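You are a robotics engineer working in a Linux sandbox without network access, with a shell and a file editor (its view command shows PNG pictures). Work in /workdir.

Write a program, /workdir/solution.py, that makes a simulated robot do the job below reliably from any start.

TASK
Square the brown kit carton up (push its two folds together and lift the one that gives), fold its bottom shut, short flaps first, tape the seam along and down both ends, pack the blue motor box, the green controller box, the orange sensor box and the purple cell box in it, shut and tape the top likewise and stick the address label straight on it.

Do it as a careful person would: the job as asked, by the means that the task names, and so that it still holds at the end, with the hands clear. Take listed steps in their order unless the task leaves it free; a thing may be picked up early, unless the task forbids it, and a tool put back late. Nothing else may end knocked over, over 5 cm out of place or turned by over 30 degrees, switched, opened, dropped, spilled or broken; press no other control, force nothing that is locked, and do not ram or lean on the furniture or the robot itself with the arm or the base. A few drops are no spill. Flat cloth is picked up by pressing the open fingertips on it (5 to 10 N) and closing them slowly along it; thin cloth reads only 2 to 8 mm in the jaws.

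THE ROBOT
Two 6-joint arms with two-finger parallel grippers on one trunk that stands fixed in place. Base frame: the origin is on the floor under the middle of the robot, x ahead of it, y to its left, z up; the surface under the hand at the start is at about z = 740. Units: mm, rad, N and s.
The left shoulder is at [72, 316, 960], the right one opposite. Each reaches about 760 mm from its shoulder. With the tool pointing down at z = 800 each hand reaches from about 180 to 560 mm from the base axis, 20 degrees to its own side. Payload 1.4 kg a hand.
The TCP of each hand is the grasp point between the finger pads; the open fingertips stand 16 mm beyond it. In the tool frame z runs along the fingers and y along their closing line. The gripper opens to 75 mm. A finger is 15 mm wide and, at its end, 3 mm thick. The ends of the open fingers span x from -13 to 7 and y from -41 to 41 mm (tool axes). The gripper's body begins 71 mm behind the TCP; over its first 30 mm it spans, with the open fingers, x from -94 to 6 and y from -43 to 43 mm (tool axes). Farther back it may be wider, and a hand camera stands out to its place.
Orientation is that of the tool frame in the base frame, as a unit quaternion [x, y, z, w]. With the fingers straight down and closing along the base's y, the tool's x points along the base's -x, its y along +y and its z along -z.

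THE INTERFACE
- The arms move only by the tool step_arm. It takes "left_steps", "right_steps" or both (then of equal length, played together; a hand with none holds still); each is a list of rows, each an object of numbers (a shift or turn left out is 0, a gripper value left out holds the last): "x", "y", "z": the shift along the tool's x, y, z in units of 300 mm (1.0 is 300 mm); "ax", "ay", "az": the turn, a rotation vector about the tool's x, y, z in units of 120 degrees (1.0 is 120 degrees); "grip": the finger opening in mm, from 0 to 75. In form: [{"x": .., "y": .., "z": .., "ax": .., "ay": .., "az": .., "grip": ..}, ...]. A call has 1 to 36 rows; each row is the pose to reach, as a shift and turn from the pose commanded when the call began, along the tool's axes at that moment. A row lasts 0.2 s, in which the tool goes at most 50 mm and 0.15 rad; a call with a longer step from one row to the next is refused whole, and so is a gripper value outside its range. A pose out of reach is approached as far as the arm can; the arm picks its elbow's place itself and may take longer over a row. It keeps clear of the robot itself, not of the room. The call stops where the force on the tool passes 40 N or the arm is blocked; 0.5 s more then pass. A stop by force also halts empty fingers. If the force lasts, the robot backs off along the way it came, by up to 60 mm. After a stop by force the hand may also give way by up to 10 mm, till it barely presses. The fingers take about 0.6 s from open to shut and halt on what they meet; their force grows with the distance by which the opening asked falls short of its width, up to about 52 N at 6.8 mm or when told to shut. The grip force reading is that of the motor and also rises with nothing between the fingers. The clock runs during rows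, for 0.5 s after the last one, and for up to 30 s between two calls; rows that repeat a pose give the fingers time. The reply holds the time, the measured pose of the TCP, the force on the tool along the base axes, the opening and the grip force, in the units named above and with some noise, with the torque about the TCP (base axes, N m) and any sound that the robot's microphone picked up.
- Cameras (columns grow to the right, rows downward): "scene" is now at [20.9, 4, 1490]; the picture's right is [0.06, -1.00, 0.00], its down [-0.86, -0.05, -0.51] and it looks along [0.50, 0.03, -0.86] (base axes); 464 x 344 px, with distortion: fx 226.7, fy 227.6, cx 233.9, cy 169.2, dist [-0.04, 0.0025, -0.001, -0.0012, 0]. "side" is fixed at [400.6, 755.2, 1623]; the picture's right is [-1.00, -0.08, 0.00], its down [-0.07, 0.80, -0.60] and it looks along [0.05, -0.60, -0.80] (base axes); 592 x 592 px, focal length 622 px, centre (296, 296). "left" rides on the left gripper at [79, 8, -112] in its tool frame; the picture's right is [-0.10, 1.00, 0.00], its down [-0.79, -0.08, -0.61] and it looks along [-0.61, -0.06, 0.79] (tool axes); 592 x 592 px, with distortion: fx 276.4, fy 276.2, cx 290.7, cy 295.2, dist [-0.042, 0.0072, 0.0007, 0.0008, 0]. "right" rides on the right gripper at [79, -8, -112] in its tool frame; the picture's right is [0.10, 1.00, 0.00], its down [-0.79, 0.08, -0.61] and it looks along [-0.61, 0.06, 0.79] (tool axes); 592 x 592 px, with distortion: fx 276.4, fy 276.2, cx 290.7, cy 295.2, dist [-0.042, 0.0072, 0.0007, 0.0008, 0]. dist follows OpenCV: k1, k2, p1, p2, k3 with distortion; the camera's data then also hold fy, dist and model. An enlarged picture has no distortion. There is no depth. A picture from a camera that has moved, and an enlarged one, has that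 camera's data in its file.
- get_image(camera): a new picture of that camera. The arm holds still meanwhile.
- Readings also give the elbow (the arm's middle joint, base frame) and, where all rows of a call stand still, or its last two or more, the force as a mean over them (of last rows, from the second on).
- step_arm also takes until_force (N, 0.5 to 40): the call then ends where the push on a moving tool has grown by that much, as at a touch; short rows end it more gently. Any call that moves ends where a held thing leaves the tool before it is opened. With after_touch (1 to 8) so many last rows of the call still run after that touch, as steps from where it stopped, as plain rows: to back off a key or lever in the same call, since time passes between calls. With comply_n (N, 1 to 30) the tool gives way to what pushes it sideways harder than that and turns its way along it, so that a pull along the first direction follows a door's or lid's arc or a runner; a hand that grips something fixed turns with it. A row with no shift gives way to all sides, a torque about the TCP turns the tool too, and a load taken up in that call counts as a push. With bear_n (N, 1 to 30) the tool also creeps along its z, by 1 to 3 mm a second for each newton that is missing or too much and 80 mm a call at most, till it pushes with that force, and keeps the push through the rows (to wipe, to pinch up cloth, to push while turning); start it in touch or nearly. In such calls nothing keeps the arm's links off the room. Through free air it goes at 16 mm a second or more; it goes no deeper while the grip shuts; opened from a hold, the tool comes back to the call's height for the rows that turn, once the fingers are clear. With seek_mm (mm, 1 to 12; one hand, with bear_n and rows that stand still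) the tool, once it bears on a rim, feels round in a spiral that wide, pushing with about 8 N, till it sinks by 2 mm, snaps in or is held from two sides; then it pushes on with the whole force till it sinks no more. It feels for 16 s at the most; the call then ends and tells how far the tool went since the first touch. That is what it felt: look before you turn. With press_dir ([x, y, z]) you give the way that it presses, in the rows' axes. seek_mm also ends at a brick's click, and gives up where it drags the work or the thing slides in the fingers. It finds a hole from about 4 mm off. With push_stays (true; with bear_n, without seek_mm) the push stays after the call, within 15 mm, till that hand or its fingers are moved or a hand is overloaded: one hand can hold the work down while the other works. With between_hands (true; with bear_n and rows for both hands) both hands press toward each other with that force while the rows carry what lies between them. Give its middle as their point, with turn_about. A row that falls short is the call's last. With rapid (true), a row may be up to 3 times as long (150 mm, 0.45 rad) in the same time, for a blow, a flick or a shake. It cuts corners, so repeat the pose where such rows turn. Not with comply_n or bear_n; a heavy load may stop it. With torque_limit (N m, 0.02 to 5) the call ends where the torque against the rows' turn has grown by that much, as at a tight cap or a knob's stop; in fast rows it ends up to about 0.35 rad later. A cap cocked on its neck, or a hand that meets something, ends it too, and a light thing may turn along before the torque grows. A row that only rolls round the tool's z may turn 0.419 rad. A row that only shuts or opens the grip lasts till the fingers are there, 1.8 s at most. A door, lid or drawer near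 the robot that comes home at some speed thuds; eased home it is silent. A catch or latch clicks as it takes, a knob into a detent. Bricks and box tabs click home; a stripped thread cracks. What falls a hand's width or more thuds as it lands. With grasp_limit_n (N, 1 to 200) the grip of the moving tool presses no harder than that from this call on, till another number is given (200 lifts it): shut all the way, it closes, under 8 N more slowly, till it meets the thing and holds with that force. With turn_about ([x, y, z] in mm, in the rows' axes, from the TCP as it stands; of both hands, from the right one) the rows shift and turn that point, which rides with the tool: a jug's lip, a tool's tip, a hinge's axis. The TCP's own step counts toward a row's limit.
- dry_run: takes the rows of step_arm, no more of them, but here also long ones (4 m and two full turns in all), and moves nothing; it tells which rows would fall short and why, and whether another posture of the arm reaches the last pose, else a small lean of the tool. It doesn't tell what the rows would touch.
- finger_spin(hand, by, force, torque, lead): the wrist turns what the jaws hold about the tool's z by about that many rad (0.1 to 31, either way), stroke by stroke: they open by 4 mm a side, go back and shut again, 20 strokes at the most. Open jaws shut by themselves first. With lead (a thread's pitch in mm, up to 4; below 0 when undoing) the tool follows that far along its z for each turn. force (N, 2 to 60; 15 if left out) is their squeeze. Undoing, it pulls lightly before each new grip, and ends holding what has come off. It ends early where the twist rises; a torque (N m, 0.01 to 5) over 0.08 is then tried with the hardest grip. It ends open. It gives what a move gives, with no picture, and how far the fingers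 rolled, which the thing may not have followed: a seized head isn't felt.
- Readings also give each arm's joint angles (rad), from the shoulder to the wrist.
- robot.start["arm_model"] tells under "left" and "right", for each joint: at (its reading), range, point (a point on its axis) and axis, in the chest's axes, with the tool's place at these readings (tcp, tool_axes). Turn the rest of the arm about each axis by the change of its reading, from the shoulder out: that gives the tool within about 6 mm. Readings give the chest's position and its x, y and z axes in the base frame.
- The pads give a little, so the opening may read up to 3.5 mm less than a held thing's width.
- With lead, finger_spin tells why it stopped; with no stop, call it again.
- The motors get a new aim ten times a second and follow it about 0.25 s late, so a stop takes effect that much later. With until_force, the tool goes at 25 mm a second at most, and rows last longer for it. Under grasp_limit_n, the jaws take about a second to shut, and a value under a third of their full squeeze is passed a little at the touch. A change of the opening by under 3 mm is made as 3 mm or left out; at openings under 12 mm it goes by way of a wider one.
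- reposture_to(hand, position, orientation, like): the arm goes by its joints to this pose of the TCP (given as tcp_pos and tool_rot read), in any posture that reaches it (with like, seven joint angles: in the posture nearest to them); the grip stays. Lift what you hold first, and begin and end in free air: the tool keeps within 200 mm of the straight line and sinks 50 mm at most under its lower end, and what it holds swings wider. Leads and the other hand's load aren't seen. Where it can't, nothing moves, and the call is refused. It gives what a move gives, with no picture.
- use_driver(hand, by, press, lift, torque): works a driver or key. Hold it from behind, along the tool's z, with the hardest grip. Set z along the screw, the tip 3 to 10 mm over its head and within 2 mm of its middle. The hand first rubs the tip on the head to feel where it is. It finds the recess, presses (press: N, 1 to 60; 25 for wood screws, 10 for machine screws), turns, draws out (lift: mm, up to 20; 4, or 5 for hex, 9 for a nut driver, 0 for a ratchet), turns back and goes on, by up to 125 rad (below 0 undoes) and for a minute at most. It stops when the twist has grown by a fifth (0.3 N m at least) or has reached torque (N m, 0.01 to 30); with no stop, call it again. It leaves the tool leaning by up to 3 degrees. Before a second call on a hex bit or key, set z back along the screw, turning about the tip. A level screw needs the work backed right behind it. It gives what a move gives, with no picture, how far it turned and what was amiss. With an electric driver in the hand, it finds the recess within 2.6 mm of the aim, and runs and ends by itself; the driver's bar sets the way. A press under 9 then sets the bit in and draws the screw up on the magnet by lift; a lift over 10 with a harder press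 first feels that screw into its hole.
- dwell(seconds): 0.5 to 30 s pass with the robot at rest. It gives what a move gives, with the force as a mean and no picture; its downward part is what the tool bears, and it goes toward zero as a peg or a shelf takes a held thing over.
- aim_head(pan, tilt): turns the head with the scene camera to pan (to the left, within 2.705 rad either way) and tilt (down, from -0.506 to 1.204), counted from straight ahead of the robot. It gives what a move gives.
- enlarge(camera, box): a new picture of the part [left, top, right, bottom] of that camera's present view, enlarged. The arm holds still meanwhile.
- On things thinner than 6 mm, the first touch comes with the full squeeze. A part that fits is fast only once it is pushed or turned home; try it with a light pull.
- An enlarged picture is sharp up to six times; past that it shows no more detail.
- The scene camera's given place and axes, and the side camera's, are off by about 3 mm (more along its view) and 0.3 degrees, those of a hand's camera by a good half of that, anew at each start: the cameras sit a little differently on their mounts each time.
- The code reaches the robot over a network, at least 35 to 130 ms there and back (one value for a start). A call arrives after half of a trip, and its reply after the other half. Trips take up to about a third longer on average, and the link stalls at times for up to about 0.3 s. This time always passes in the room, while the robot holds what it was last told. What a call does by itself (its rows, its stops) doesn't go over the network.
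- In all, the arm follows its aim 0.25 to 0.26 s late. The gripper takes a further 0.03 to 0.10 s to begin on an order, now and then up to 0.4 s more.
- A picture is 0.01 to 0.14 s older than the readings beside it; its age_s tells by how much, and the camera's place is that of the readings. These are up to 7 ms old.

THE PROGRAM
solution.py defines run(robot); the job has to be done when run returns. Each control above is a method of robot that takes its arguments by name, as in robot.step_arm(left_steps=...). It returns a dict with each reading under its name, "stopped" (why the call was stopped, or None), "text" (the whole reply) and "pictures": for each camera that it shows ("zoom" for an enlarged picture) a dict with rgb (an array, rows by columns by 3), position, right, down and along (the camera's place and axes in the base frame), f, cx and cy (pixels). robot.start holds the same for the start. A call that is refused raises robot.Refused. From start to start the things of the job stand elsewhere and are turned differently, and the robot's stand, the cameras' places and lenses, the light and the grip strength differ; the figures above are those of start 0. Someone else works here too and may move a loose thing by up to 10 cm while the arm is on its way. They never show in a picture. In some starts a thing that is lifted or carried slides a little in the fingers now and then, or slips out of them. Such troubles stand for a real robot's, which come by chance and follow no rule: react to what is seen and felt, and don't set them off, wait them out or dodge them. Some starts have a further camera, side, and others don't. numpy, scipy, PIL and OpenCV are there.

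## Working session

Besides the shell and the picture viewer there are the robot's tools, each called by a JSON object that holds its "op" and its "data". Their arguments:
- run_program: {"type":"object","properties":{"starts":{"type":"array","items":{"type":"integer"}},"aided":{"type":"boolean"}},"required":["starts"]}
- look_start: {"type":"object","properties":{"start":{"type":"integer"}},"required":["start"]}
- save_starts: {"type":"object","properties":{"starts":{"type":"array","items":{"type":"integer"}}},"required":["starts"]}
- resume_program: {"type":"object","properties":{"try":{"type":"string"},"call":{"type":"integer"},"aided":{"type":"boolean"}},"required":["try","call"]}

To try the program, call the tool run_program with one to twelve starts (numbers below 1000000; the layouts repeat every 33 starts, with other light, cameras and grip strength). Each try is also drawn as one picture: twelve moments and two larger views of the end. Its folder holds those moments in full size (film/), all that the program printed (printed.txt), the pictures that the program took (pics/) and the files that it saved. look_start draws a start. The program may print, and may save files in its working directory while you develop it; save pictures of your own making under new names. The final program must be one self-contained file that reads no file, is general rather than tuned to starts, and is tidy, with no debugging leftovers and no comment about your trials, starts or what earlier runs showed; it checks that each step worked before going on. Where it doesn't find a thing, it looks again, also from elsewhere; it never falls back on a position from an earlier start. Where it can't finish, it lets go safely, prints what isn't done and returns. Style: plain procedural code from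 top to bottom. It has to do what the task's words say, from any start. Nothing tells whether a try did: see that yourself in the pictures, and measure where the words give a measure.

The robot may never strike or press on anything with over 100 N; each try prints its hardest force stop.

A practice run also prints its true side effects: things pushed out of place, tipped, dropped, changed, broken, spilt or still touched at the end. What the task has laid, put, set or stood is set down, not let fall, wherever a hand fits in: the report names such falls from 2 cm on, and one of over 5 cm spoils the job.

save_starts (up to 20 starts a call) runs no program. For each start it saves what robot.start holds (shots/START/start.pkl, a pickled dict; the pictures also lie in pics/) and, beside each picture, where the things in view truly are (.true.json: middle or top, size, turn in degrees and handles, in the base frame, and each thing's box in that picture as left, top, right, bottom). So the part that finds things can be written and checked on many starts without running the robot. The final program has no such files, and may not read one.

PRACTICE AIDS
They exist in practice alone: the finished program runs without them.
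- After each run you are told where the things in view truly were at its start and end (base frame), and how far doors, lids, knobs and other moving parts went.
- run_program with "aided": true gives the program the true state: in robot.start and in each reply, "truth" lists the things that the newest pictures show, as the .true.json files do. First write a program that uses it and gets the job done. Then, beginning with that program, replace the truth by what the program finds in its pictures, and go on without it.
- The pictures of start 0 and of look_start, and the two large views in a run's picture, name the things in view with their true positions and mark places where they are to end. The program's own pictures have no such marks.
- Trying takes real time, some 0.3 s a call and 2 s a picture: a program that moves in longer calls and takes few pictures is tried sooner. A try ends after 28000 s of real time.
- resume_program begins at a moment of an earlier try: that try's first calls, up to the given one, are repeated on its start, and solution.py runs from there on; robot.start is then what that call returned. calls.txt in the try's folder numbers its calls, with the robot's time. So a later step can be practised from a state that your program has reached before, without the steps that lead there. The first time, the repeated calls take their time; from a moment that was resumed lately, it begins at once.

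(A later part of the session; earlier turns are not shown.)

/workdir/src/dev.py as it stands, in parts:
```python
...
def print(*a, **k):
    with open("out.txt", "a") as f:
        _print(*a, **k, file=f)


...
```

```bash
cd /workdir; cat src/pack.py src/main.py src/turn.py
```

```text
# ---------------------------------------------------------------- packing

# For each box: where it goes along the carton (toward the hand's camera), in which row (1: away from the robot),
# how far from its middle it is held, and how far the hand leans away from its camera.
SLOTS = {"blue": (-35, 1, 24, 0), "green": (-39, -1, 28, 0), "orange": (47, 1, -16, 13), "purple": (47, -1, -17, 13)}
FLOOR = TABLE + 2 * CARD


def box_hold(name, lean=0.0, roll=0.0):
    """The tool's pose in the frame of a box that it holds across."""
    return pose([SLOTS[name][2], 0, BOXES[name][0][2]], rot(X, roll) @ rot(Y, -SLOTS[name][3] - lean) @ tool_axes(-Z, X))


def leant(T, lean):
    """A pose of the left hand with the fingers turned so far away from the shoulder."""
    return pose(T[:3, 3], rot(np.cross(T[:3, 3] - (60, 300, 0), Z), lean) @ T[:3, :3])


def way_in(name, x):
    """The tool's poses from over the carton down to a box's place. For the far row the hand leans away from the wall,
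    so that the box lands on its inner edge; for the near row it stays upright, so that the wrist clears the far flap."""
    along, row, _, pitch = SLOTS[name]
    frame, half = pose([x[0], x[1], FLOOR], rot(Z, x[2])), BOXES[name][0]
    side = row * np.sign(frame[:3, 1] @ (frame[:3, 3] - (60, 300, 0)))
    across, slope = (45, 25) if row > 0 else (15, -3)
    edge = vec(0, -side * half[1], -half[2])
    last = pose(vec(along, side * across, 3) + edge * (1, 1, 0), rot(X, side * slope)) @ pose(-edge) @ box_hold(name)
    middle = shifted(last, vec(1.5 * pitch - 1.5, side * 0.8 * slope, 0) - last[:3, 3] * (1, 1, 0))
    way = []
    for up, most in ((185, 30), (140, 16), (95, 4)):
        choices = [leant(frame @ shifted(middle, up * Z), lean) for lean in np.linspace(0, most, 5)]
        way.append(max(choices, key=lambda T: min(0.12, reach_margin("left", [T]))))
    return way + [frame @ T for T in (shifted(middle, 62 * Z), shifted(last, 42 * Z), last)]


def packing_ease(x):
    return min(120 * reach_margin("left", way_in(name, x)) for name in SLOTS)


def pick_box(name):
    """Takes a box across with the left hand and lifts it; tells whether the hand holds it."""
    half = BOXES[name][0]

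    def ease(how):
        T = S["places"][name] @ pose(0 * Z, rot(Z, how[0])) @ box_hold(name, *how[1:])
        return ease_of({"left": [T, shifted(T, 60 * Z)]}, 75, (name, "table"))

    tilts = sorted(itertools.product((0, -8, 8, -16, 16, -24, 24), (0, -7, 7, -14, 14, -21, 21)), key=lambda t: math.hypot(t[0], 1.5 * t[1]))
    score, (turn, lean, roll) = easiest([(turn, *tilt) for tilt in tilts for turn in (0, 180)], ease, 7)
    print('pick',name,turn,lean,roll,score)
    if score < -20:
        raise Trouble(f"the {name} box is out of reach")
    hold = pose(0 * Z, rot(Z, turn)) @ box_hold(name, lean, roll)
    travel({"left": shifted(S["places"][name] @ hold, 60 * Z), "right": PARK["right"]}, grips={"left": 75}, hold=1)
    if look_closely("left", name) > 18:
        return False
    T = S["places"][name] @ hold
    move({"left": [shifted(T, 30 * Z), T]}, speed=100)
    settle({"left": T}); show('at',['left'])
    if where("left")[2, 3] < T[2, 3] + 6:
        move({}, grips={"left": 0}, grasp_limit_n=18); show('gripped',['left'])
    if abs(width("left") - 2 * half[1]) > 6:
        move({}, grips={"left": 75})
        move({"left": shifted(T, 60 * Z)})
        return False
    del S["things"][name]
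    holding("left", inv(hold), np.pad(CORNERS * half, ((0, 0), (0, 1))), 0.8)
    move({"left": shifted(T, 60 * Z)}, speed=120); film('lifted',T[:3,3],300)
    return True


def pack_box(name):
    """Puts a box into the carton; tells whether it is in."""
    thick = 2 * BOXES[name][0][1]
    if not pick_box(name):
        return False
    for _ in range(3):
        way = way_in(name, S["carton"][1])
        if width("left") < thick - 6 or travel({"left": way[0]}) or carton_stayed(4):
            break
    if width("left") > thick - 6:
        move({"left": way[1:3]}, speed=100)
        settle({"left": way[2]}); show('entering',['left']); film('entering',way[2][:3,3],380)
        move({"left": way[3:5]}, speed=80)
        settle({"left": way[4]}, 2.5, 1)
        move({"left": shifted(way[5], S["aim"]["left"][:3, 3] - way[4][:3, 3])}, speed=80)
        settle({"left": way[5]}, 2.5, 1); show('in',['left']); film('in',way[-1][:3,3]+60*Z,380); tipsnap('in','left',290,290)
    packed = width("left") > thick - 6
    S["held"], S["load"] = {}, {}
    move({}, grips={"left": thick + 8})
    if packed:
        move({"left": way[-2::-1]}, speed=130); tipsnap('out','left',290,290); print([(n[:5],t['centre'],t['yaw'],t['tilt']) for n,t in truth().items() if n.endswith(' box')], way[-1]@inv(box_hold(name))[:,3])
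    return packed


def pack():
    for name in SLOTS:
        for attempt in range(6):
            bring_carton(packing_ease, (400, 380, 420, 360, 440), (-105, -112, -120, -98))
            if pack_box(name):
                break
            if attempt or name not in S["things"]:
                find(name, round_about(S["places"][name], 250))
        else:
            raise Trouble(f"I can't get the {name} box into the carton")
        mark(name)
        find_carton()


# ---------------------------------------------------------------- the job

def get_ready():
    survey(calibrate()); mark('surveyed')
    bring_gun(gun_rest)
    find_carton()


def put_gun_back():
    find("label", round_about(S["places"]["label"], 250))
    bring_gun(gun_home)


def let_go():
    """Sets down what a hand holds where it took it, and takes the hands out of the way."""
    for hand in ("right", "left"):
        try:
            back_off([hand])
            if hand in S["held"]:
                T = S["taken at"][hand]
                travel({hand: shifted(T, 60 * Z)})
                move({hand: T}, speed=70)
                del S["held"][hand], S["load"][hand]
                move({}, grips={hand: 75})
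                move({hand: shifted(T, 60 * Z)})
            travel({hand: PARK[hand]})
        except (Trouble, S["robot"].Refused) as trouble:
            print(f"The {hand} hand stays where it is: {trouble}.")


STEPS = (("find the things and make room", get_ready),
         ("square the carton up", square_up),
         ("stand it bottom up", lambda: tip_over("bottom up")),
         ("fold and tape its bottom", lambda: shut(BOTTOM)),
         ("stand it upright", lambda: tip_over("upright")),
         ("pack the four boxes", pack),
         ("fold and tape its top", lambda: shut(TOP)),
         ("put the tape gun back", put_gun_back),
         ("stick the label on", stick_label))


def work(first=0):
    for k, (_, step) in list(enumerate(STEPS))[first:]:
        try:
            step(); mark(f'step{k}')
        except (Trouble, S["robot"].Refused) as trouble:
            print(f"I have to stop: {trouble}. Not done: {'; '.join(words for words, _ in STEPS[k:])}."); trace()
            return let_go()
    print("The carton is packed, taped and labelled.")


# ---------------------------------------------------------------- turning the carton over

HEEL = vec(-10, 0, 16)


def squeeze_pose(point, inward, dip):
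    """Both fingertips on an end wall, their line dip off the upright; the fingers stay nearly level, as they slide otherwise."""
    slant = max(math.radians(64), math.acos(min(1.0, 0.22 / math.sin(math.radians(np.clip(dip, 5, 90))))))
    ahead = np.cross(Z, inward) * -np.sign(inward[1])
    d = math.cos(math.radians(dip)) * ahead - math.sin(math.radians(dip)) * Z
    return tip_pose(point, tool_axes(math.cos(slant) * d + math.sin(slant) * inward, -inward), HEEL)


def bearing(p):
    """The way from between the shoulders to a place, in degrees; both arms reach alike across it."""
    return math.degrees(math.atan2(p[1], p[0] - 60))


TURNS = {"lying": ("bottom up", -90, 90), "bottom up": ("on end", 0, -90), "on end": ("upright", 0, -90)}
SQUEEZE = 14.0


def plan_turn(stance, x, goal, facing, spot):
    """A quarter turn between the hands, which take the carton at a spot so far ahead of and above its middle, turn it to face
    a way, tip it over and set it down at goal. Gives how easy that is, the hands' poses along it, and the carton's numbers after it."""
    then, yaw, angle = TURNS[stance]
    skew = (x[2] - yaw - facing + 90) % 180 - 90
    level = pose(carton_pose(stance, x)[:3, 3], rot(Z, facing + skew))
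    corners = np.vstack([at(inv(level) @ T, CORNERS * half) for T, half in tube(stance, x).values()])
    half, after = HALF[int(yaw == 0)], vec(*goal, facing + yaw, 90)

    def hold(hand, dip, t, straight=1.0, gap=0.0, push=0.0, up=0.0):
        R = rot(Z, facing + skew * (1 - straight)) @ rot(Y, angle * t)
        middle = vec(*(x[:2] + (t + straight) / 2 * (goal - x[:2])), TABLE + up - (corners @ R[2]).min())
        middle -= np.sign(angle) * t * up * heading(facing)[0]
        own = np.interp(straight, (0, 1), (np.clip(facing + skew, *sorted((bearing(x) / 2 - 4, bearing(x) / 2 + 4))), facing))
        inward, front = -SIDE[hand] * R[:, 1], -SIDE[hand] * rot(Z, own) @ Y
        shear = spot[1] / math.tan(math.radians(x[3])) if push == 0 and t == 0 and stance == "lying" else 0
        point = middle + R @ vec(spot[0], -shear, spot[1]) - (half + gap + 20 * np.linalg.norm(inward - front)) * inward
        return pressing(hand, squeeze_pose(point, front, dip), push * inward + 0.03 * up * Z, HEEL)

    def dip_at(hand, t):
        for dip in range(120, 83, -6) if (angle < 0) == (t == 0) else range(15, 52, 6):
            if all(reach_margin(hand, [hold(hand, dip, t, *how)]) > least
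                   for least, *how in ((0.04, t, 35, 0, 15), (0.04, 1, 0, 0, 25), (-0.025, 1, 0, SQUEEZE, -6 * t), (-0.025, 1, 0, SQUEEZE, 25))):
                return dip

    ends = {h: (dip_at(h, 0), dip_at(h, 1)) for h in HANDS}
    if None in ends["left"] + ends["right"]:
        return -1000, None, None
    sweep = np.sign(angle) * min(80, *(abs(b - a) for a, b in ends.values()))

    def both(t, straight=1.0, **how):
        return {h: hold(h, (sum(ends[h]) - sweep) / 2 + sweep * t, t, straight, **how) for h in HANDS}

    keys = [both(0, 0, gap=20), both(0), both(1), both(1, gap=20)]
    free = min(12, carton_room(then, after) - 5, *(room(h, [k[h] for k in keys], 40, ["carton"]) for h in HANDS))
    return free + min(0.3 * abs(sweep), 2 * (abs(sweep) - 64)), both, after


def turning(both):
    """The hands' poses for a quarter turn, in its parts: beside the carton, taking it up, tipping it, setting it down, letting go."""
    return ([both(0, 0, gap=35, up=15), both(0, 0, gap=18)],
            [both(0, 0), both(0, 0, push=0.6 * SQUEEZE), both(0, 0.5, push=0.6 * SQUEEZE), both(0, push=SQUEEZE), both(0, push=SQUEEZE, up=25)],
            [both(t, push=SQUEEZE, up=25) for t in np.linspace(0, 1, 7)[1:]],
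            [both(1, push=SQUEEZE * 0.7, up=-6)],
            [both(1), both(1, gap=35, up=15)])


def best_turn(stance, x):
    spots = {"lying": [(-32, 10), (-32, 30)], "bottom up": [(30, 33)], "on end": [(31, 28), (31, 10)]}[stance]
    plans = []
    for dx, dy, share, spot in itertools.product((0, -20, 25, 50), (0, -25, 25), (0.3, 0.8), spots):
        goal = vec(420 + dx, dy)
        score, both, after = plan_turn(stance, x, goal, share * bearing(goal), spot)
        if both:
            plans.append((score - 0.04 * math.hypot(dx, dy), both, after))
    for score, both, after in sorted(plans, key=lambda plan: -plan[0]):
        parts = turning(both)
        if min(reach_margin(h, poses) for h, poses in by_hand(sum(parts, [])).items()) > -0.04:
            return score, parts, after
    return -1000, None, None


def quarter_turn():
    """Tips the carton over between the hands to its next stance; where that isn't easy, slides it to the middle instead."""
    stance, x = S["carton"]
    score, parts, after = best_turn(stance, x)
    print('turn',stance,x,after,score)
    yaw = TURNS[stance][1] + 180 * round((x[2] - TURNS[stance][1]) / 180)
    middle = easiest([vec(a, b, yaw, x[3]) for a in (450, 430) for b in (0, -20, 20)], lambda x: carton_room(stance, x), 25)[1]
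    if parts is None or (score < 15 and np.abs(middle - x).max() > 30):
        return slide_with_tips(middle)
    beside, up, over, down, off = parts
    travel(beside[0], grips={h: 40 for h in HANDS})
    if not carton_stayed(9):
        return
    move(beside[1], speed=120)
    settle(beside[1], 2.5)
    together(up, speed=80); show('lifted'); film('li')
    together(over, speed=120); show('turned'); film('tu')
    together(down, speed=60); show('down'); film('do')
    together(off, speed=100)
    carton_is(TURNS[stance][0], after)
    find_carton([stance])


def tip_over(stance):
    for _ in range(9):
        if S["carton"][0] == stance:
            return
        quarter_turn()
        mark(S["carton"][0].replace(' ','_'))
    raise Trouble("I can't turn the carton over")


def slide(goal):
    """Pinches a standing long flap near one end and slides the carton over the table with it."""
    stance, x = S["carton"]

    def hold(side, end, lean, t):
        o, u, w = mouth(stance, x + t * (goal - x))
        return pose(o + side * (SHORT + CARD) / 2 * w + end * 60 * u + 54 * Z, rot(w, end * lean) @ tool_axes(-Z, end * u))

    def ease(choice):
        hand, *how = choice
        ways = [hold(*how, t) for t in np.linspace(0, 1, 5)]
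        return min(40, ease_of({hand: ways + [shifted(T, 55 * Z) for T in ways[::4]]}, 50)) - abs(how[2] - 40) / 4

    score, (hand, *how) = easiest(itertools.product(HANDS, (-1, 1), (-1, 1), (40, 48, 20)), ease, 40)
    print('slide',x,goal,hand,how,score)
    if score < -20:
        if np.abs(goal - x).max() < 15:
            raise Trouble("the carton is out of the hands' reach")
        return slide((x + goal) / 2)
    first, last = hold(*how, 0), hold(*how, 1)
    travel({**PARK, hand: shifted(first, 55 * Z)}, grips={hand: 50})
    if not carton_stayed(10):
        return
    move({hand: first}, speed=120)
    settle({hand: first}, 3)
    move({}, grips={hand: 0}, grasp_limit_n=25); show('pinched',[hand])
    if width(hand) > 1:
        move({hand: [hold(*how, t) for t in np.linspace(0, 1, 7)[1:]]}, speed=110, turn=0.6)
        settle({hand: last}, 3); show('slid',[hand])
        carton_is(stance, goal)
    move({}, grips={hand: 40})
    move({hand: shifted(S["aim"][hand], 55 * Z)})
    find_carton()


def bring_carton(ease, xs, yaws):
    """Slides the standing carton to the nearest place where a step is easy, if it isn't where it stands."""
    stance, x = S["carton"]

    def easy(x):
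        free = carton_room(stance, x) - 5
        return free - 30 if free < -5 else min(free, ease(x))

    x = x - vec(0, 0, 180 * round((x[2] - yaws[0]) / 180), 0)
    carton_is(stance, x)
    places = sorted((vec(*p, x[3]) for p in itertools.product(xs, range(-80, 121, 20), yaws)),
                    key=lambda p: np.linalg.norm((p - x)[:2]) + 3 * abs(p[0] - xs[0]) + 5 * abs(p[2] - yaws[0]))
    if min(yaws) - 3 < x[2] < max(yaws) + 3 and easy(x) > 6:
        return
    best, goal = easiest(places, easy, 11)
    print('bring',x,goal,best)
    for _ in range(8):
        x = S["carton"][1]
        if np.abs((x - goal) * (1, 1, 2, 0)).max() < 25 and easy(x) > min(best - 5, 3):
            return
        slide(goal)
    if easy(S["carton"][1]) < -30:
        raise Trouble("I can't slide the carton to where I can work on it")
```

```bash
cd /workdir; cat src/carton.py src/dev.py; cat exp/full.py exp/common.py; cat mk.py
```

```text
# ---------------------------------------------------------------- finding the squared carton

STANCES = {"lying": rot(X, 0), "bottom up": rot(X, -90), "bottom away": rot(X, 180), "upright": rot(X, 90), "on end": rot(Y, -90) @ rot(X, -90)}
SHORT_FLAPS, LONG_FLAPS = ("left", "right"), ("front", "back")
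BOTTOM, TOP = -1, 1
HALF = vec(LONG / 2 + CARD, SHORT / 2 + CARD)


def carton_pose(stance, x):
    """The pose of the carton's middle from its x, y, turn and the angle between its walls."""
    lying = CARD + SHORT / 2 * math.sin(math.radians(x[3]))
    height = {"bottom up": HIGH_WALL / 2 + 77, "upright": (HIGH_WALL + CARD) / 2, "on end": HALF[0]}.get(stance, lying)
    return pose([x[0], x[1], TABLE + height], rot(Z, x[2]) @ STANCES[stance])


def mouth(stance, x):
    """The middle of the carton's upper opening, the way along its seam (to the right or ahead) and the way across it."""
    return carton_pose(stance, x)[:3, 3] + HIGH_WALL / 2 * Z, *heading(x[2])


def heading(yaw):
    u = rot(Z, yaw) @ X
    return u, np.cross(Z, u)


def tube(stance, x, flaps=None):
    a = math.radians(x[3])
    foot = pose([-SHORT / 2 * math.cos(a), 0, -CARD - SHORT / 2 * math.sin(a)])
    return panels(carton_pose(stance, x) @ foot, x[3], S["flaps"] if flaps is None else flaps)


def carton_is(stance, x):
    S["carton"] = stance, np.array(x, float)
    S["things"]["carton"] = list(tube(stance, x).values())


def carton_room(stance, x, flaps=None):
    """How near the carton would be to the other things, and to slipping off the table."""
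    spots = np.array([[a, b, 0] for a in np.linspace(-1, 1, 5) for b in (-1, 1)])
    points = np.vstack([at(T, spots * half) for T, half in tube(stance, x, flaps).values()])
    free = distance(np.pad(points, ((0, 0), (0, 1))), blocks_but(("table", "carton")))
    return min(free, x[0] - S["edge"] - 45 - 45 * abs(math.sin(math.radians(x[2]))))


def silhouette(pic, blocks, scale):
    mask = np.zeros([n // scale for n in pic["rgb"].shape[:2]], np.uint8)
    for px in project(pic, pic["C"], np.array([at(T, CORNERS * half) for T, half in blocks]).reshape(-1, 8, 3)):
        cv2.fillConvexPoly(mask, cv2.convexHull(np.int32(((px + 0.5) / scale - 0.5) * 8)), 1, shift=3)
    return mask > 0


def climb(score, x, steps, rounds=4):
    """Climbs to the best score near x with ever finer steps."""
    x, best = np.array(x, float), score(x)
    for size in 0.5 ** np.arange(rounds):
        for _ in range(12):
            before = best
            for d in np.diag(steps)[np.flatnonzero(steps)] * size:
                for trial in (x + d, x - d):
                    value = score(trial)
                    if value > best:
                        x, best = trial, value
                        break
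            if best == before:
                break
    return x, best


def match_carton(pic, stance, flaps, x, widely):
    """The carton's numbers that fit a picture's brown best, and the share of its outline that is seen there."""
    h, w = pic["rgb"].shape[:2]
    floor = pose([S["edge"] - 145, 0, TABLE]), vec(150, 700, 0)
    wood = silhouette(pic, [floor] + [(T, half + (15, 15, 0)) for T, half in S["things"]["board"] + S["things"]["easel"]], 1)
    brown = np.clip((brownness(pic) - 0.05) / 0.015, -1, np.where(wood, 0.15, 1)) * ~pic["hidden"]
    brown = cv2.resize(brown, (w // 2, h // 2), interpolation=cv2.INTER_AREA)

    def blocks(x):
        return list(tube(stance, x, flaps).values())

    def score(x):
        return brown[silhouette(pic, blocks(x), 2)].sum() if 1 < x[3] < 136 else -1e9

    starts = [np.array(x, float)]
    if widely:
        starts += [x + vec(a, b, c, 0) for a in (-70, 70) for b in (-70, 70) for c in (-40, 0, 40)]
    if widely and not flaps:
        starts += [vec(*s[:3], angle) for s in starts[:1] + starts[2::3] for angle in (4, 40)]
    x = max((climb(score, s, (16, 16, 8, 0 if flaps else 12), 3) for s in starts), key=lambda c: c[1])[0]
    x, [(good, count)] = fit([pic], lambda x: ([pic["C"]], blocks(x)), x, (10, 10, 5, 1 if flaps else 8), (8, 5, 3, 3), near=2.3)
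    return x, good / max(1, count)


def carton_picture(span):
    pic = picture("scene", vec(*S["carton"][1][:2], TABLE + 110) + CORNERS * (span - 40, span, 110))
    note("carton", (pic, *S["carton"], dict(S["flaps"])))
    return pic


def find_carton(stances=(), folds=()):
    """Looks for the carton with the hands out of the way; it may also have one of some other stances, or its flaps folded otherwise."""
    travel(PARK)
    stance, x = S["carton"]
    shapes = [(stance, S["flaps"])] + [(other, S["flaps"]) for other in stances] + [(stance, {**S["flaps"], **fold}) for fold in folds]
    for tilt, span in ((None, 230), (0.95, 400), (1.15, 400)):
        if tilt:
            call("aim_head", pan=0.0, tilt=tilt)
            picture("scene")
        pic = carton_picture(span)
        found = [(*match_carton(pic, *shapes[0], x, span > 230), *shapes[0])]
        if found[0][1] < 0.75:
            found += [(*match_carton(pic, *shape, x, True), *shape) for shape in shapes]
        seen, share, standing, flaps = max(found, key=lambda f: f[1] - 0.002 * abs(f[0][2] - x[2]))
        report(standing, seen, share)
        if share > 0.6:
            S["flaps"], S["carton picture"] = flaps, pic
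            return carton_is(standing, seen)
    raise Trouble("I can't find the carton")


def folded(walls, end, angle):
    return {(wall, end): angle for wall in walls}


def carton_stayed(within=6.0):
    """Looks past the hands whether the carton's outline is still where it was when it was found; if not, finds it anew."""
    (stance, x), old = S["carton"], S["carton picture"]

    def outline_in(pic):
        seen, [(good, count)] = fit([pic], lambda x: ([pic["C"]], list(tube(stance, x).values())), x, (6, 6, 3, 0.5), (10, 6, 3, 3), near=2.3)
        return seen, (good + 1) / (count + 1)

    seen, share = outline_in(carton_picture(230))
    was, usual = outline_in(dict(old, hidden=old["hidden"] | behind_arms(old)))
    print(f"[{DEV['n']}] stayed {seen-x} {share:.2f} was {was-x} {usual:.2f}")
    if share >= min(0.6, 0.7 * usual) and min(np.abs((seen - at_first) * (1, 1, 2, 0)).max() for at_first in (x, was)) < within:
        return True
    find_carton()
    return False


def easiest(choices, ease, enough=10.0):
    """The first of some choices that is easy enough, or else the easiest."""
    best = -math.inf, None
    for choice in choices:
        best = max(best, (ease(choice), choice), key=lambda b: b[0])
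        if best[0] >= enough:
            break
    return best


def ease_of(keys, opening, but=("carton",), pressed=None):
    """How much room the hands' poses leave, in mm, to the other things and, also as commanded when pressing, to the ends of their reach."""
    reach = 120 * min(reach_margin(h, poses + (pressed or {}).get(h, [])) for h, poses in keys.items())
    if reach < 3:
        return reach - 50
    return min(reach, *(room(h, poses, opening, but) for h, poses in keys.items()))


def by_hand(steps):
    return {h: [step[h] for step in steps] for h in steps[0]}


def together(steps, **options):
    return move(by_hand(steps), **options)


def back_off(hands=HANDS):
    """Takes the hands off whatever they press on, back along the fingers and up."""
    now = {h: where(h) for h in hands}
    move(now, speed=120)
    for h, T in now.items():
        away = [shifted(T, d) for d in (45 * Z - 35 * T[:3, 2], 25 * Z - 25 * T[:3, 2], 30 * Z, -30 * T[:3, 2], 0 * Z)]
        now[h] = easiest(away, lambda T: reach_margin(h, [T]), 0.02)[1]
    move(now, speed=120)


# ---------------------------------------------------------------- development only
import pickle, os, json, copy, time
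np.set_printoptions(precision=1, suppress=True, linewidth=170)
_call = call
_print = print


def print(*a, **k):
    with open("out.txt", "a") as f:
        _print(*a, **k, file=f)


DEV = {"n": 0, "t0": time.time()}


def call(name, **args):
    r = _call(name, **args)
    DEV["n"] += 1
    DEV["truth"] = r.get("truth", DEV.get("truth"))
    with open("log.txt", "a") as f:
        a = {k: (len(v) if k.endswith("steps") else v) for k, v in args.items()}
        keep = [l for l in r["text"].split("\n") if not l.startswith(("chest", "head", "left_elbow", "right_elbow"))]
        f.write(f"#{DEV['n']} {name} {a} real {time.time()-DEV['t0']:.1f} stopped={r.get('stopped')} | " + " | ".join(keep) + "\n")
    return r


_move = move


def move(*a, **k):
    out = _move(*a, **k)
    with open("rec.jsonl", "a") as f:
        r = S["reply"]
        f.write(json.dumps({"n": DEV["n"], "t": r["t"], "stop": out, "truth": r.get("truth"), **{h: {"aim": S["aim"][h].tolist(), "T": where(h).tolist(), "F": r[h + "_wrist_force"], "M": r[h + "_torque"], "w": width(h)} for h in HANDS}}) + "\n")
    return out


CASTS = {198: ((170.6, 185.1, 171.6), (157.1, 168.7, 159.2), (183.4, 202.4, 198.1)), 199: ((201, 205.2, 198.1), (174.3, 193.2, 191.9), (157.7, 175.8, 172.3)),
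         204: ((132.2, 148.7, 145.3), (136.9, 152.4, 151.5), (140.4, 158.8, 157.1)), 207: ((195.5, 211.5, 211.4), (169.8, 181.5, 180.9), (162.6, 180.5, 177.7)),
         215: ((166.3, 180.7, 179.3), (167.4, 187.5, 185.4), (158.1, 171.2, 167.9)), 216: ((183.1, 192.2, 186.6), (170.2, 174.6, 165.3), (186, 191.9, 185.2)),
         218: ((158.1, 170.9, 167.2), (186.2, 205.1, 203.8), (159, 179.8, 180.6)), 220: ((186.1, 203.1, 205.6), (186.8, 184.8, 176.3), (160.2, 174.8, 177)),
         225: ((149.1, 170.4, 178.7), (166.9, 185.3, 188.1), (146, 167.4, 173.3)), 226: ((157.4, 180.7, 182.9), (156.8, 173.1, 175.9), (127.8, 155.4, 166.8)),
         230: ((202.7, 215.3, 210.5), (202.4, 224.6, 227.4), (192.8, 210.1, 209.6))}


def mark(name):
    """Saves the program's state so that a try can be resumed here."""
    print(f"== mark {name} call {DEV['n']} t {S['reply']['t']}")
    st = {k: v for k, v in S.items() if k not in ("robot", "reply", "carton picture")}
    st["lens"] = {c: dict({k: v for k, v in p.items() if k not in ("brown", "light")}, rgb=np.zeros(p["rgb"].shape, np.uint8)) for c, p in st.get("lens", {}).items()}
    pickle.dump((DEV["n"], st), open(f"mark_{name}.pkl", "wb"))


def restore(robot, blob):
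    import base64, zlib
    n, st = pickle.loads(zlib.decompress(base64.b64decode(blob)))
    S.update(st)
    S.setdefault("places", {}); S.setdefault("load", {}); S.setdefault("held", {}); S.setdefault("things", {"table": [(pose([600, 0, TABLE - 50]), vec(450, 900, 50))]})
    S["things"]["stand"] = STAND; S.setdefault("heard", ""); S.setdefault("taken at", {}); S.setdefault("stopped", set())
    S["robot"] = robot
    S["reply"] = robot.start
    DEV["n"] = n
    S.setdefault("gain", {c: TABLE_COLOUR / vec(*v) for c, v in zip(("scene", "left", "right"), CASTS.get(start_no(), [TABLE_COLOUR] * 3))})


_stayed = carton_stayed


def carton_stayed(*a):
    if "carton picture" not in S:
        S["carton picture"] = carton_picture(230)
    return _stayed(*a)


def show(tag="", hands=HANDS):
    for h in hands:
        T, A = where(h), S["aim"][h]
        print(f"[{DEV['n']}] {tag} {h[0]} tip {at(T,TIP)} off {at(T,TIP)-at(A,TIP)} roff {np.degrees(rotvec(T[:3,:3]@A[:3,:3].T))} F {force(h)} w {width(h)} m {motor_joints(h,A)[1]:.2f}", (S["reply"]["stopped"] or "")[:70])


def snap(name, camera="side", centre=None, span=None):
    """Debug picture: the whole view, or an enlargement round a point (span in mm)."""
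    from PIL import Image
    if centre is None:
        r = call("get_image", camera=camera)
        p = r["pictures"][camera]
    else:
        c = S.setdefault("devcams", {}).get(camera)
        if c is None or camera in HANDS:
            c = call("get_image", camera=camera)["pictures"][camera]
            c = S["devcams"][camera] = dict({k: v for k, v in c.items() if k != "rgb"}, shape=c["rgb"].shape)
        d = np.asarray(centre, float) - c["position"]
        z = d @ c["along"]
        u, v, half = c["cx"] + c["f"] * (d @ c["right"]) / z, c["cy"] + c["f"] * (d @ c["down"]) / z, c["f"] * span / z / 2
        H, W = c["shape"][:2]
        hv = half * H / W
        r = call("enlarge", camera=camera, box=[int(max(0, u - half)), int(max(0, v - hv)), int(min(W, u + half)), int(min(H, v + hv))])
        p = r["pictures"]["zoom"]
    Image.fromarray(np.asarray(p["rgb"], np.uint8)).save(f"s{DEV['n']:04d}_{name}.png")
    return p


def truth(name=None):
    T = {t["name"].replace("brown kit ", ""): t for t in DEV.get("truth") or []}
    return T if name is None else T.get(name)


def tell(tag=""):
    T = truth()
    out = []
    for n, t in T.items():
        if "now" in t:
            if abs(t["now"]) > 0.95: out.append(f"{''.join(w[0] for w in n.split()[1:])}={t['now']:.1f}")
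    c = T.get("carton")
    print(f"[{DEV['n']}] {tag} carton", c and (c["centre"], c["yaw"], c["tilt"]), " ".join(sorted(out)))


def note(name, thing):
    pickle.dump((thing, {k: v for k, v in S.items() if k not in ("robot", "carton picture")}, DEV.get("truth")), open(f"n{DEV['n']:04d}_{name}.pkl", "wb"))


def start_no():
    return int(os.getcwd().split("start")[-1].split("_")[0])


def true_carton():
    """(stance, numbers, flaps) from the truth of the panels in view."""
    from scipy.optimize import least_squares
    T = truth(); obs = {}; flaps = dict(S.get("flaps", {})); ang = None
    for n, t in T.items():
        w = n.split()
        if n == "carton": obs["front"] = t["centre"]
        elif w[0] == "carton" and w[-1] == "wall": obs[w[1]] = t["centre"]; ang = t["now"] if w[1] != "back" else 180 - t["now"]
        elif w[0] == "carton" and w[-1] == "flap":
            k = (w[1], -1 if w[2] == "bottom" else 1); obs[k] = t["centre"]; flaps[k] = t["now"]
    if len(obs) < 3: return None
    c = np.mean(list(obs.values()), 0); best = None
    for st in STANCES:
        for yaw in (-90, 90):
            def f(x):
                B = tube(st, x, flaps)
                return np.concatenate([B[k][0][:3, 3] - v for k, v in obs.items()] + [[0 if ang is None else 3 * (x[3] - ang)]])
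            r = least_squares(f, [c[0], c[1], yaw, ang or 90], max_nfev=12)
            if best is None or r.cost < best[0]: best = (r.cost, st, r.x, yaw)
    return best[1], best[2], flaps, math.sqrt(2 * best[0] / len(obs))


def report(stance, x, share):
    t = true_carton() if DEV.get("truth") else None
    print(f"[{DEV['n']}] SEEN {stance} {x} share {share:.2f}", f"TRUE {t[0]} {t[1]} rms {t[3]:.1f} err {x - t[1]}" if t else "")


def report_thing(name, T):
    t = next((t for n, t in truth().items() if n.startswith({"gun": "red tape", "label": "address"}.get(name, name))), None)
    x = table_numbers(T @ pose([-141.5, 50.5, 0]) if name == "gun" else T)
    print(f"[{DEV['n']}] SEEN {name} {x}", t and (t["centre"], t["yaw"], t["tilt"]))


def film(name, centre=(430, 0, 860), span=560):
    if DEV.get("film"):
        snap(name, "side" if "side" in DEV.setdefault("cams", list(S["robot"].start["pictures"]) + ["side"] * (start_no() == 45)) else "scene", vec(*centre), span); tell(name)


def trace():
    import traceback
    print(traceback.format_exc()[-900:])
def run(robot):
    begin(robot); DEV['film']=True
    work()
def tipsnap(name,h,half=50,cy=262):
    from PIL import Image
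    r=call('enlarge',camera=h,box=[290-half,cy-half,290+half,cy+half])
    Image.fromarray(np.asarray(r['pictures']['zoom']['rgb'],np.uint8)).save(f"s{DEV['n']:04d}_{name}{h[0]}.png")
def look_from(hand,eye,target,tiltdeg=25):
    best=None
    for roll in range(0,360,10):
        R=tool_axes(target-eye,rot(Z,roll)@X+0.3*Z*math.sin(math.radians(roll)))@rot(Y,tiltdeg); T=pose(eye-R@vec(79,0,-112),R)
        m=min(motor_joints(hand,T)[1],0.4); low=at(T,[[0,41,16],[0,-41,16],[-94,0,-90]])[:,2].min()
        sc=m+min(low-830,0)*0.01
        if best is None or sc>best[0]: best=(sc,T)
    return best
def savepic(name,p):
    from PIL import Image
    Image.fromarray(np.asarray(p['rgb'],np.uint8)).save(f"s{DEV['n']:04d}_{name}.png"); pickle.dump(p,open(f"p{DEV['n']:04d}_{name}.pkl",'wb'))
OFF=vec(4.5,4.5,0)
def gun_truth():
    g=truth('red tape gun'); return pose(vec(*g['centre'])+OFF,rot(Z,g['yaw']))@pose([141.5,-50.5,0])
def grasp(b,x=-200,flip=False):
    b=math.radians(b); return pose([x,33.5,-4],tool_axes(vec(math.sin(b),0,-math.cos(b)),X if flip else -X))
def gun_at(p,s,psi):
    a=math.radians(psi); x=-(math.cos(a)*Z+math.sin(a)*s); z=np.cross(Z,s); return pose(p,np.column_stack([x,np.cross(z,x),z]))
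def gunlines():
    def box(c,h):
        pts=CORNERS*h+c; return [pts[[i,j]] for i in range(8) for j in range(i) if np.abs(CORNERS[i]-CORNERS[j]).sum()==2]
    def cyl(c,r,h):
        a=np.linspace(0,2*np.pi,40); return [np.column_stack([c[0]+r*np.cos(a),c[1]+r*np.sin(a),np.full(40,z)]) for z in (-h,h)]
    return box(vec(-234.5,33.5,0),vec(64.5,10,16.5))+cyl((0,0),12,25)+cyl((-107,58.5),54.5,25)+[np.array([[-12,26,-25],[-12,26,25.]])]
def overlay(name,p,lines):
    im=cv2.resize(np.ascontiguousarray(p['rgb'],np.uint8),None,fx=1.5,fy=1.5,interpolation=cv2.INTER_CUBIC)
    for l in lines: cv2.polylines(im,[np.int32((project(p,p['C'],l)*1.5+0.25)*8)],False,(0,255,0),1,cv2.LINE_AA,3)
    cv2.imwrite(f"s{DEV['n']:04d}_{name}.png",im[...,::-1]); pickle.dump(p,open(f"p{DEV['n']:04d}_{name}.pkl",'wb'))
def gunpic(name,G,cam='scene',pts=None):
    p=picture(cam,at(G,CORNERS*(175,85,30)+(-143,50,0)) if pts is None else pts); overlay(name,p,[at(G,l) for l in gunlines()]); return p
def grip(h,g,hold=0,**o): return move({},grips={h:g},hold=hold,**o)
def gun_now(): return where('right')@inv(S['g2'])
def gun_aim(G,F=0*Z): return pressing('right',G@S['g2'],F,inv(S['g2'])[:3,3])
def gshow(tag,o,s):
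    G=gun_now(); A=S['aim']['right']@inv(S['g2']); B=np.column_stack([s,np.cross(Z,s),Z])
    psi=lambda G: math.degrees(math.atan2(-G[:3,0]@s,-G[2,0]))
    t=truth('red tape gun')
    print(f"[{DEV['n']}] {tag} roller {(G[:3,3]-o)@B} psi {psi(G):.1f} roll {math.degrees(math.asin(G[2,2])):.1f} aim-at {(A[:3,3]-G[:3,3])@B} F {force('right')@B} w {width('right')}",S['reply']['stopped'] or '',[l for l in S['reply']['text'].split('\n') if 'sound' in l or 'hear' in l])
def views(name,c,span=260,cams=('side','scene')):
    for cam in cams: snap(name+cam[:2],cam,c,span)
#!/usr/bin/env python3
"""mk.py exp.py [try mark]: builds solution.py from src parts + an experiment; with a mark, embeds the saved state as BLOB."""
import sys, glob, base64, zlib, pickle, os
parts = [p for p in open('/workdir/src/ORDER').read().split()]
txt = ''.join(open('/workdir/src/' + p).read() for p in parts)
txt += open('/workdir/src/dev.py').read() + '\n' + open('/workdir/exp/common.py').read()
if len(sys.argv) > 2:
    d = glob.glob(f'/workdir/runs/{sys.argv[2]}*')[0]
    f = glob.glob(d + f'/**/mark_{sys.argv[3]}.pkl', recursive=True)[0]
    raw = open(f, 'rb').read()
    print('resume', os.path.basename(d), 'call', pickle.loads(raw)[0])
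    txt += f'\nBLOB = {base64.b64encode(zlib.compress(raw))!r}\n'
else:
    txt += '\nBLOB = None\n'
txt += '\n' + open(sys.argv[1]).read()
compile(txt, 'solution.py', 'exec')
open('/workdir/solution.py', 'w').write(txt)
```

```bash
cd /workdir; cat m1.py; python3 m1.py 094 2>&1 | cut -c1-230 | head -40
```

```text
import glob,re,sys,numpy as np
def arr(s): return np.array([float(x) for x in s.split()])
for d in sorted(sum([glob.glob(f'runs/{r}_*') for r in sys.argv[1:]],[])):
    L=open(d+'/out.txt').read().split('\n'); rows=[];tag=''
    for l in L:
        if l.startswith('== mark long'): tag='b' if 'long-1' in l else 't'; rows=[]; st=0
        if l.startswith('STOPPED'): st+=1
        if ' both l tip' in l: FL=arr(re.search(r'F \[(.*?)\]',l)[1]); off=arr(re.search(r'off \[(.*?)\]',l)[1])
        m=re.match(r"\[(\d+)\] \[(.*?)\] at \[(.*?)\].*F \[(.*?)\] L \[(.*?)\] apart \d+ (.*)",l)
        if m and tag:
            rows.append((arr(m[2]),arr(m[3]),arr(m[4]),arr(m[5]),m[6]))
            if rows[-1][0][1]==-18:
                a=[r for r in rows if r[0][0]<-130][-1]; b=rows[-2] if rows[-2][0][1]<-30 else rows[-3]; c=rows[-1]
                print(d[5:8],d[-3:],tag,'st',st,'wall %5.1f %5.1f'%(b[1][0]+125.5,c[1][0]+125.5),'F %5.1f %5.1f'%(b[2][0],c[2][0]),'L0',a[3][:2],'dL',(b[3]-a[3])[:2].round(),'FL',FL.round(),'off',off.round(),'rip' in c[4]); tag=''
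094 277 b st 0 wall   6.3   7.2 F  -9.7  -9.6 L0 [50.4 27.9] dL [-18.  -9.] FL [ 0. -2. 19.] off [ 53. -52. 111.] True
094 277 t st 0 wall  -0.7   1.1 F  -8.0  -6.7 L0 [49.7 26.3] dL [-19.  -9.] FL [-1. -0. 22.] off [ 59. -57. 105.] True
094 279 b st 0 wall  -0.9  -0.5 F  -8.2  -2.1 L0 [53.  26.1] dL [-8. -3.] FL [-2.  1. 20.] off [ 50. -50. 105.] True
094 279 t st 0 wall  -1.5  -0.9 F -12.9  -6.4 L0 [50.7 26.4] dL [-14.  -8.] FL [-2. -1. 20.] off [ 59. -57. 103.] True
094 280 b st 0 wall  -3.2  -2.4 F  -2.5  -5.4 L0 [59.4 27.1] dL [-5. -2.] FL [-2. -0. 19.] off [ 49. -50. 103.] True
094 280 t st 0 wall  -4.6  -3.5 F  -7.4  -5.8 L0 [57.5 26.9] dL [-4. -1.] FL [-2. -0. 18.] off [ 48. -51.  95.] True
094 283 b st 0 wall  -1.9  -0.3 F -11.3  -3.1 L0 [62.2 27.8] dL [-2. -2.] FL [-3.  2. 21.] off [ 45. -50. 102.] True
094 283 t st 0 wall  -1.8  -1.1 F -10.6  -5.9 L0 [60.4 25.7] dL [-3. -1.] FL [-0.  2. 21.] off [ 52. -54.  99.] True
094 285 b st 0 wall  -2.8  -2.4 F  -6.1  -5.1 L0 [49.6 17.8] dL [ 0. -2.] FL [-1.  3. 18.] off [ 47. -45. 103.] True
094 285 t st 0 wall  -2.1  -1.8 F  -3.5  -6.0 L0 [39.5 22.9] dL [-13.  -6.] FL [-1. -1. 20.] off [ 66. -59. 105.] True
094 287 b st 0 wall   2.6  13.4 F  -8.3  -3.6 L0 [50.9 25.5] dL [-16.  -7.] FL [-2.  0. 20.] off [ 52. -53. 107.] False
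094 288 b st 0 wall  -3.5  10.9 F  -7.2  -5.2 L0 [57.1 24.5] dL [-10.  -5.] FL [-1.  0. 20.] off [ 50. -48. 103.] True
094 289 b st 0 wall  -3.2  -0.7 F -10.6  -6.4 L0 [56.3 24.9] dL [-7. -2.] FL [-0. -0. 20.] off [ 49. -49. 104.] True
094 289 t st 0 wall  -3.6  -3.8 F  -6.2  -5.8 L0 [57.6 25.4] dL [-6. -3.] FL [-1. -0. 22.] off [ 56. -52.  96.] True
094 290 b st 0 wall  -0.3   0.6 F  -8.0  -4.3 L0 [55.8 24.7] dL [-5. -1.] FL [-2.  1. 19.] off [ 48. -48. 103.] True
094 290 t st 0 wall   0.3   0.7 F  -6.1  -2.4 L0 [53.  26.6] dL [-5. -2.] FL [-2. -0. 21.] off [ 61. -55.  98.] True
094 293 b st 1 wall  19.3  19.5 F  -0.2  -4.1 L0 [40.7 20.8] dL [-19. -10.] FL [-0. -1. 19.] off [ 55. -52. 109.] False
094 294 b st 0 wall  16.0  16.0 F  -6.4  -4.3 L0 [48.4 23.1] dL [-23. -12.] FL [-0. -1. 20.] off [ 54. -50. 105.] True
094 294 t st 0 wall   0.9   1.5 F  -9.0  -5.9 L0 [43.8 22.4] dL [-13.  -5.] FL [-2.  0. 20.] off [ 63. -58. 105.] True
094 295 b st 0 wall   2.6   8.0 F  -3.9  -4.3 L0 [60.  25.6] dL [-17.  -6.] FL [-1.  1. 19.] off [ 47. -50. 104.] True
094 295 t st 0 wall   1.6   2.2 F  -5.4  -6.2 L0 [52.7 25.6] dL [-5. -3.] FL [-2.  0. 21.] off [ 60. -53.  97.] True
```

```bash
cd /workdir; grep -n "def from_side" -A12 src/square.py; grep -n "^EDGE" src/*.py; grep -n "def slide_with_tips" -A45 src/square.py
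```

```text
14:def from_side(hand, u, lean, ahead):
15-    """Fingers pointing down, inward from the hand's own side and a little ahead, with the camera outward."""
16-    inward = SIDE[hand] * u
17-    return rot(u, ahead) @ tool_axes(math.sin(math.radians(lean)) * inward - math.cos(math.radians(lean)) * Z, -inward)
18-
19-
20-def foot_of(x):
21-    """The spot under the middle of the lying carton's lowest wall, and the way along that wall."""
22-    u = heading(x[2])[0]
23-    return vec(x[0], x[1], TABLE) - SHORT / 2 * math.cos(math.radians(x[3])) * u, u
24-
25-
26-def tip_on_carton(hand, stance, x, ahead, lean, across):
src/square.py:5:EDGE = vec(6, 0, 16)
38:def slide_with_tips(goal):
39-    """Slides and turns the carton on the table with a fingertip of each hand on it."""
40-    stance, x = S["carton"]
41-
42-    def on(hand, how, t, gap=0.0, up=0.0, push=0.0, pull=0.0):
43-        (T, into), (after, _) = (tip_on_carton(hand, stance, x + k * (goal - x), *how) for k in (t, t + 0.1))
44-        way = after[:3, 3] - T[:3, 3]
45-        return pressing(hand, shifted(T, up * Z - gap * into), push * into + pull * way / (np.linalg.norm(way) + 1))
46-
47-    def ease(hand, how):
48-        keys = [on(hand, how, t, *off) for t in (0, 1) for off in ((15, 0), (22, 50))] + [on(hand, how, 0.5)]
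49-        return ease_of({hand: keys}, 0, ("carton", "table"), {hand: [on(hand, how, t, 0, 0, 6, 3) for t in (0, 1)]})
50-
51-    holds = [(ahead, lean, across) for lean in (0, 15, 28) for ahead in (0, 15, 30, -12) for across in (-40, 0, 32)]
52-    chosen = {h: easiest(holds, lambda how: ease(h, how), 8) for h in HANDS}
53-    print('tips',stance,x,goal,chosen)
54-    if min(score for score, _ in chosen.values()) < -20:
55-        raise Trouble("the carton is out of the hands' reach")
56-
57-    def both(*step):
58-        return {h: on(h, chosen[h][1], *step) for h in HANDS}
59-
60-    travel(both(0, 22, 50), grips={h: 0 for h in HANDS})
61-    if not carton_stayed(12):
62-        return
63-    pull = 3 if x[3] < 45 else 1.5 if ("front", TOP) in S["flaps"] else 0.5
64-    together([both(0, 15), both(0, -2), both(0, 0, 0, 6)], speed=100)
65-    goals = {h: at(where(h), TIP) + at(both(1)[h], TIP) - at(both(0)[h], TIP) for h in HANDS}
66-    together([both(t, 0, 0, 6, pull) for t in (0.05, 0.25, 0.5, 0.75, 1)], speed=100); show('slid'); film('slid')
67-    for _ in range(3):
68-        lags = {h: np.clip((goals[h] - at(where(h), TIP)) * (1, 1, 0), -12, 12) for h in HANDS}; print('lags',lags)
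69-        if np.abs(list(lags.values())).max() > 4:
70-            move({h: shifted(S["aim"][h], lags[h]) for h in HANDS}, speed=100)
71-    now = {h: where(h) for h in HANDS}
72-    move({h: [T, shifted(T, both(1, 15)[h][:3, 3] - both(1)[h][:3, 3])] for h, T in now.items()}, speed=120)
73-    back_off()
74-    carton_is(stance, goal)
75-    find_carton()
76-
77-
78-def slide_till(ease, places, least=8):
79-    """Slides the carton with the fingertips to the first of some places where a step is easy, if it isn't where it stands."""
80-    stance, x = S["carton"]
81-    carton_is(stance, x - vec(0, 0, 180 * round((x[2] - places[0][2]) / 180), 0))
82-
83-    def easy(x):
```

```bash
cd /workdir; grep -n "^BOXES" -A3 src/*.py; grep -n "^LONG\|^CARD" src/*.py; cat m5.py; for d in runs/094_*; do echo $d $(grep -E "\] in l tip" $d/out.txt | sed -n 2p | cut -c1-170); done
```

```text
src/things.py:5:BOXES = {"blue": (vec(37.5, 25, 14), 241, 18), "green": (vec(42.5, 27, 11), 146, 17),
src/things.py-6-         "orange": (vec(30, 22.5, 12), 33, 10), "purple": (vec(31, 20, 11), 293, 18)}
src/things.py-7-BOARD = TABLE + 8
src/things.py-8-LABEL, FEEDER = vec(57, 38, 0), (pose([26, 0, -37.5]), vec(59, 60, 37.5))
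src/see.py:222:CARD, LONG, SHORT, HIGH_WALL = 3.5, 220.0, 150.0, 101.0
from lay import *
blank(); S['error']={h:np.zeros(12) for h in HANDS}
for stance in ('bottom up','upright'):
    o,u,w=mouth(stance,vec(430,0,-22,90))
    for lean in (70,64,58,52,45):
      for az in (25,):
        T=tip_pose(o-45*u-20*w+2*Z,rot(Z,az)@from_side('left',-w,lean,0),EDGE)
        q=motor_joints('left',T)[0]; out=[]
        for F in (10,20,28):
            A=true_pose('left',q+give('left',q,-F*Z,EDGE)); out.append((round(gap(A,T)[0]),round(motor_joints('left',A)[1],2)))
        print(stance,lean,az,np.degrees(q).round(),out)
runs/094_start277 [281] in l tip [389.1 17. 776.1] off [ 1.5 -2.3 26.6] roff [-0.4 -0.4 -0.1] F [-3.5 2.6 10.9] w 52.8 m 0.13
runs/094_start279 [275] in l tip [389.6 10.3 773.2] off [ 1.4 -4.7 23.4] roff [-0.9 -0.2 -0. ] F [-0.5 0.6 8.6] w 52.9 m 0.11
runs/094_start280 [275] in l tip [427.7 -4.3 755.1] off [ 0.9 -2.5 5.2] roff [-0.7 -0.3 0.1] F [ 0. -0.8 0.5] w 52.9 m 0.13
runs/094_start283 [303] in l tip [432.4 14.3 763. ] off [ 2.4 -3.3 12.5] roff [-0.7 -0.4 0.2] F [ 1.1 -1.5 2.2] w 52.9 m 0.16
runs/094_start285 [280] in l tip [389.4 19.9 755.7] off [ 0.8 -0.4 3.8] roff [-0. -0.3 -0.1] F [ 0.1 -0.4 -0.3] w 52.9 m 0.15
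runs/094_start287
runs/094_start288 [303] in l tip [431.2 -9.5 786.1] off [ 3.9 -35.8 44.4] roff [-8.4 -1.2 -1.1] F [-5.3 1.2 12.4] w 52.9 m 0.21
runs/094_start289 [296] in l tip [390.8 39.4 755. ] off [ 0.5 -0.9 3.4] roff [-0.3 -0.4 -0.1] F [ 0.5 0.7 -0.2] w 52.9 m 0.16
runs/094_start290 [271] in l tip [384.2 41.5 754.4] off [-0.4 -4.1 4. ] roff [-0.3 -0.3 -0.2] F [ 2.4 -1.2 -0.1] w 52.9 m 0.17
runs/094_start293
runs/094_start294 [259] in l tip [388.7 18.4 754.8] off [ 0.4 -2.1 3.4] roff [-0.2 -0.4 0.1] F [ 0.2 -1.4 -0.1] w 53.1 m 0.14
runs/094_start295 [271] in l tip [394.4 31.8 771.9] off [ 2.7 -3.9 25.2] roff [-0.9 -0.5 -0.1] F [-1.8 2.2 11.4] w 52.9 m 0.15
```

```bash
cd /workdir; ls runs/094_start288/ | grep -E "s0(28|29|30|31)" ; ls runs/094_start277/ | grep -E "_(in|out|entering)"; python3 - <<'E'
import json,glob
print(open('start0/pics/000_left.json').read()[:600])
E
```

```text
s0282_outl.png
s0293_lifted.png
s0299_entering.png
s0304_in.png
s0305_inl.png
s0308_outl.png
s0318_lifted.png
s0253_entering.png
s0258_in.png
s0259_inl.png
s0262_outl.png
s0277_entering.png
s0282_in.png
s0283_inl.png
s0286_outl.png
s0300_entering.png
s0305_in.png
s0306_inl.png
s0309_outl.png
s0324_entering.png
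s0329_in.png
s0330_inl.png
s0333_outl.png
{"position": [104.9, 534.9, 1108.0], "right": [0.0954, 0.9953, 0.0138], "down": [0.7893, -0.0841, 0.6083], "along": [0.6065, -0.0472, -0.7936], "f": 276.4, "cx": 290.7, "cy": 295.2, "fy": 276.2, "dist": [-0.042, 0.0072, 0.0007, 0.0008, 0], "model": "radial", "age_s": 0.025}
```

```bash
cd /workdir; grep -E "\] in l tip|'blue" runs/094_start277/out.txt | cut -c1-420; grep -E "SEEN upright" runs/094_start277/out.txt | head -8
```

```text
[257] in l tip [438.7   4.1 768.7] off [ 2.9 -1.7 -0.1] roff [ 0.1 -0.5 -0.3] F [ 2.1 -2.7 -0.9] w 49.0 m 0.14 
[('blue ', [439.0, 27.0, 761.0], -19.0, 5), ('green', [396.0, 254.0, 759.0], -116.0, 0), ('orang', [336.0, 386.0, 760.0], -118.0, 0), ('purpl', [297.0, 294.0, 759.0], -107.0, 0)] [443.3  24.3 773.3   1. ]
[281] in l tip [389.1  17.  776.1] off [ 1.5 -2.3 26.6] roff [-0.4 -0.4 -0.1] F [-3.5  2.6 10.9] w 52.8 m 0.13 
[('blue ', [444.0, 23.0, 761.0], -21.0, 4), ('green', [387.0, 46.0, 759.0], -15.0, 5), ('orang', [336.0, 386.0, 760.0], -118.0, 0), ('purpl', [297.0, 294.0, 759.0], -107.0, 0)] [394.3  42.5 759.6   1. ]
[304] in l tip [432.3 -45.5 771.8] off [  6.6 -11.   14.2] roff [-2.4 -1.4 -0.3] F [ 0.  -0.2  1.3] w 43.9 m 0.14 
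[('blue ', [445.0, 23.0, 761.0], -20.0, 4), ('green', [386.0, 46.0, 758.0], -15.0, 5), ('orang', [423.0, -56.0, 759.0], -19.0, 0), ('purpl', [297.0, 294.0, 759.0], -107.0, 0)] [422.1 -53.9 770.4   1. ]
[328] in l tip [374.1 -25.1 757.2] off [ 0.9 -3.   9.2] roff [-0.6 -0.3 -0.3] F [-1.   0.2  2.9] w 39.7 m 0.10 
[('blue ', [445.0, 23.0, 761.0], -20.0, 4), ('green', [386.0, 45.0, 758.0], -18.0, 4), ('orang', [423.0, -56.0, 759.0], -19.0, 0), ('purpl', [363.0, -38.0, 758.0], -15.0, 0)] [370.7 -39.7 759.9   1. ]
[230] SEEN upright [419.3  -1.9  -2.8  89.8] share 0.77 
[240] SEEN upright [ 398.6    0.4 -105.5   88.6] share 0.93 
[264] SEEN upright [ 398.8    0.7 -105.5   88. ] share 0.92 
[288] SEEN upright [ 398.     1.4 -105.3   87.8] share 0.92 
[311] SEEN upright [ 398.1    1.5 -105.3   87.6] share 0.92 
[335] SEEN upright [ 398.2    1.6 -105.4   87.5] share 0.91 
[355] SEEN upright [ 398.1    2.3 -105.3   87.2] share 0.95 
[365] SEEN upright [435.2  -4.8 -23.3  87.1] share 0.94 
```

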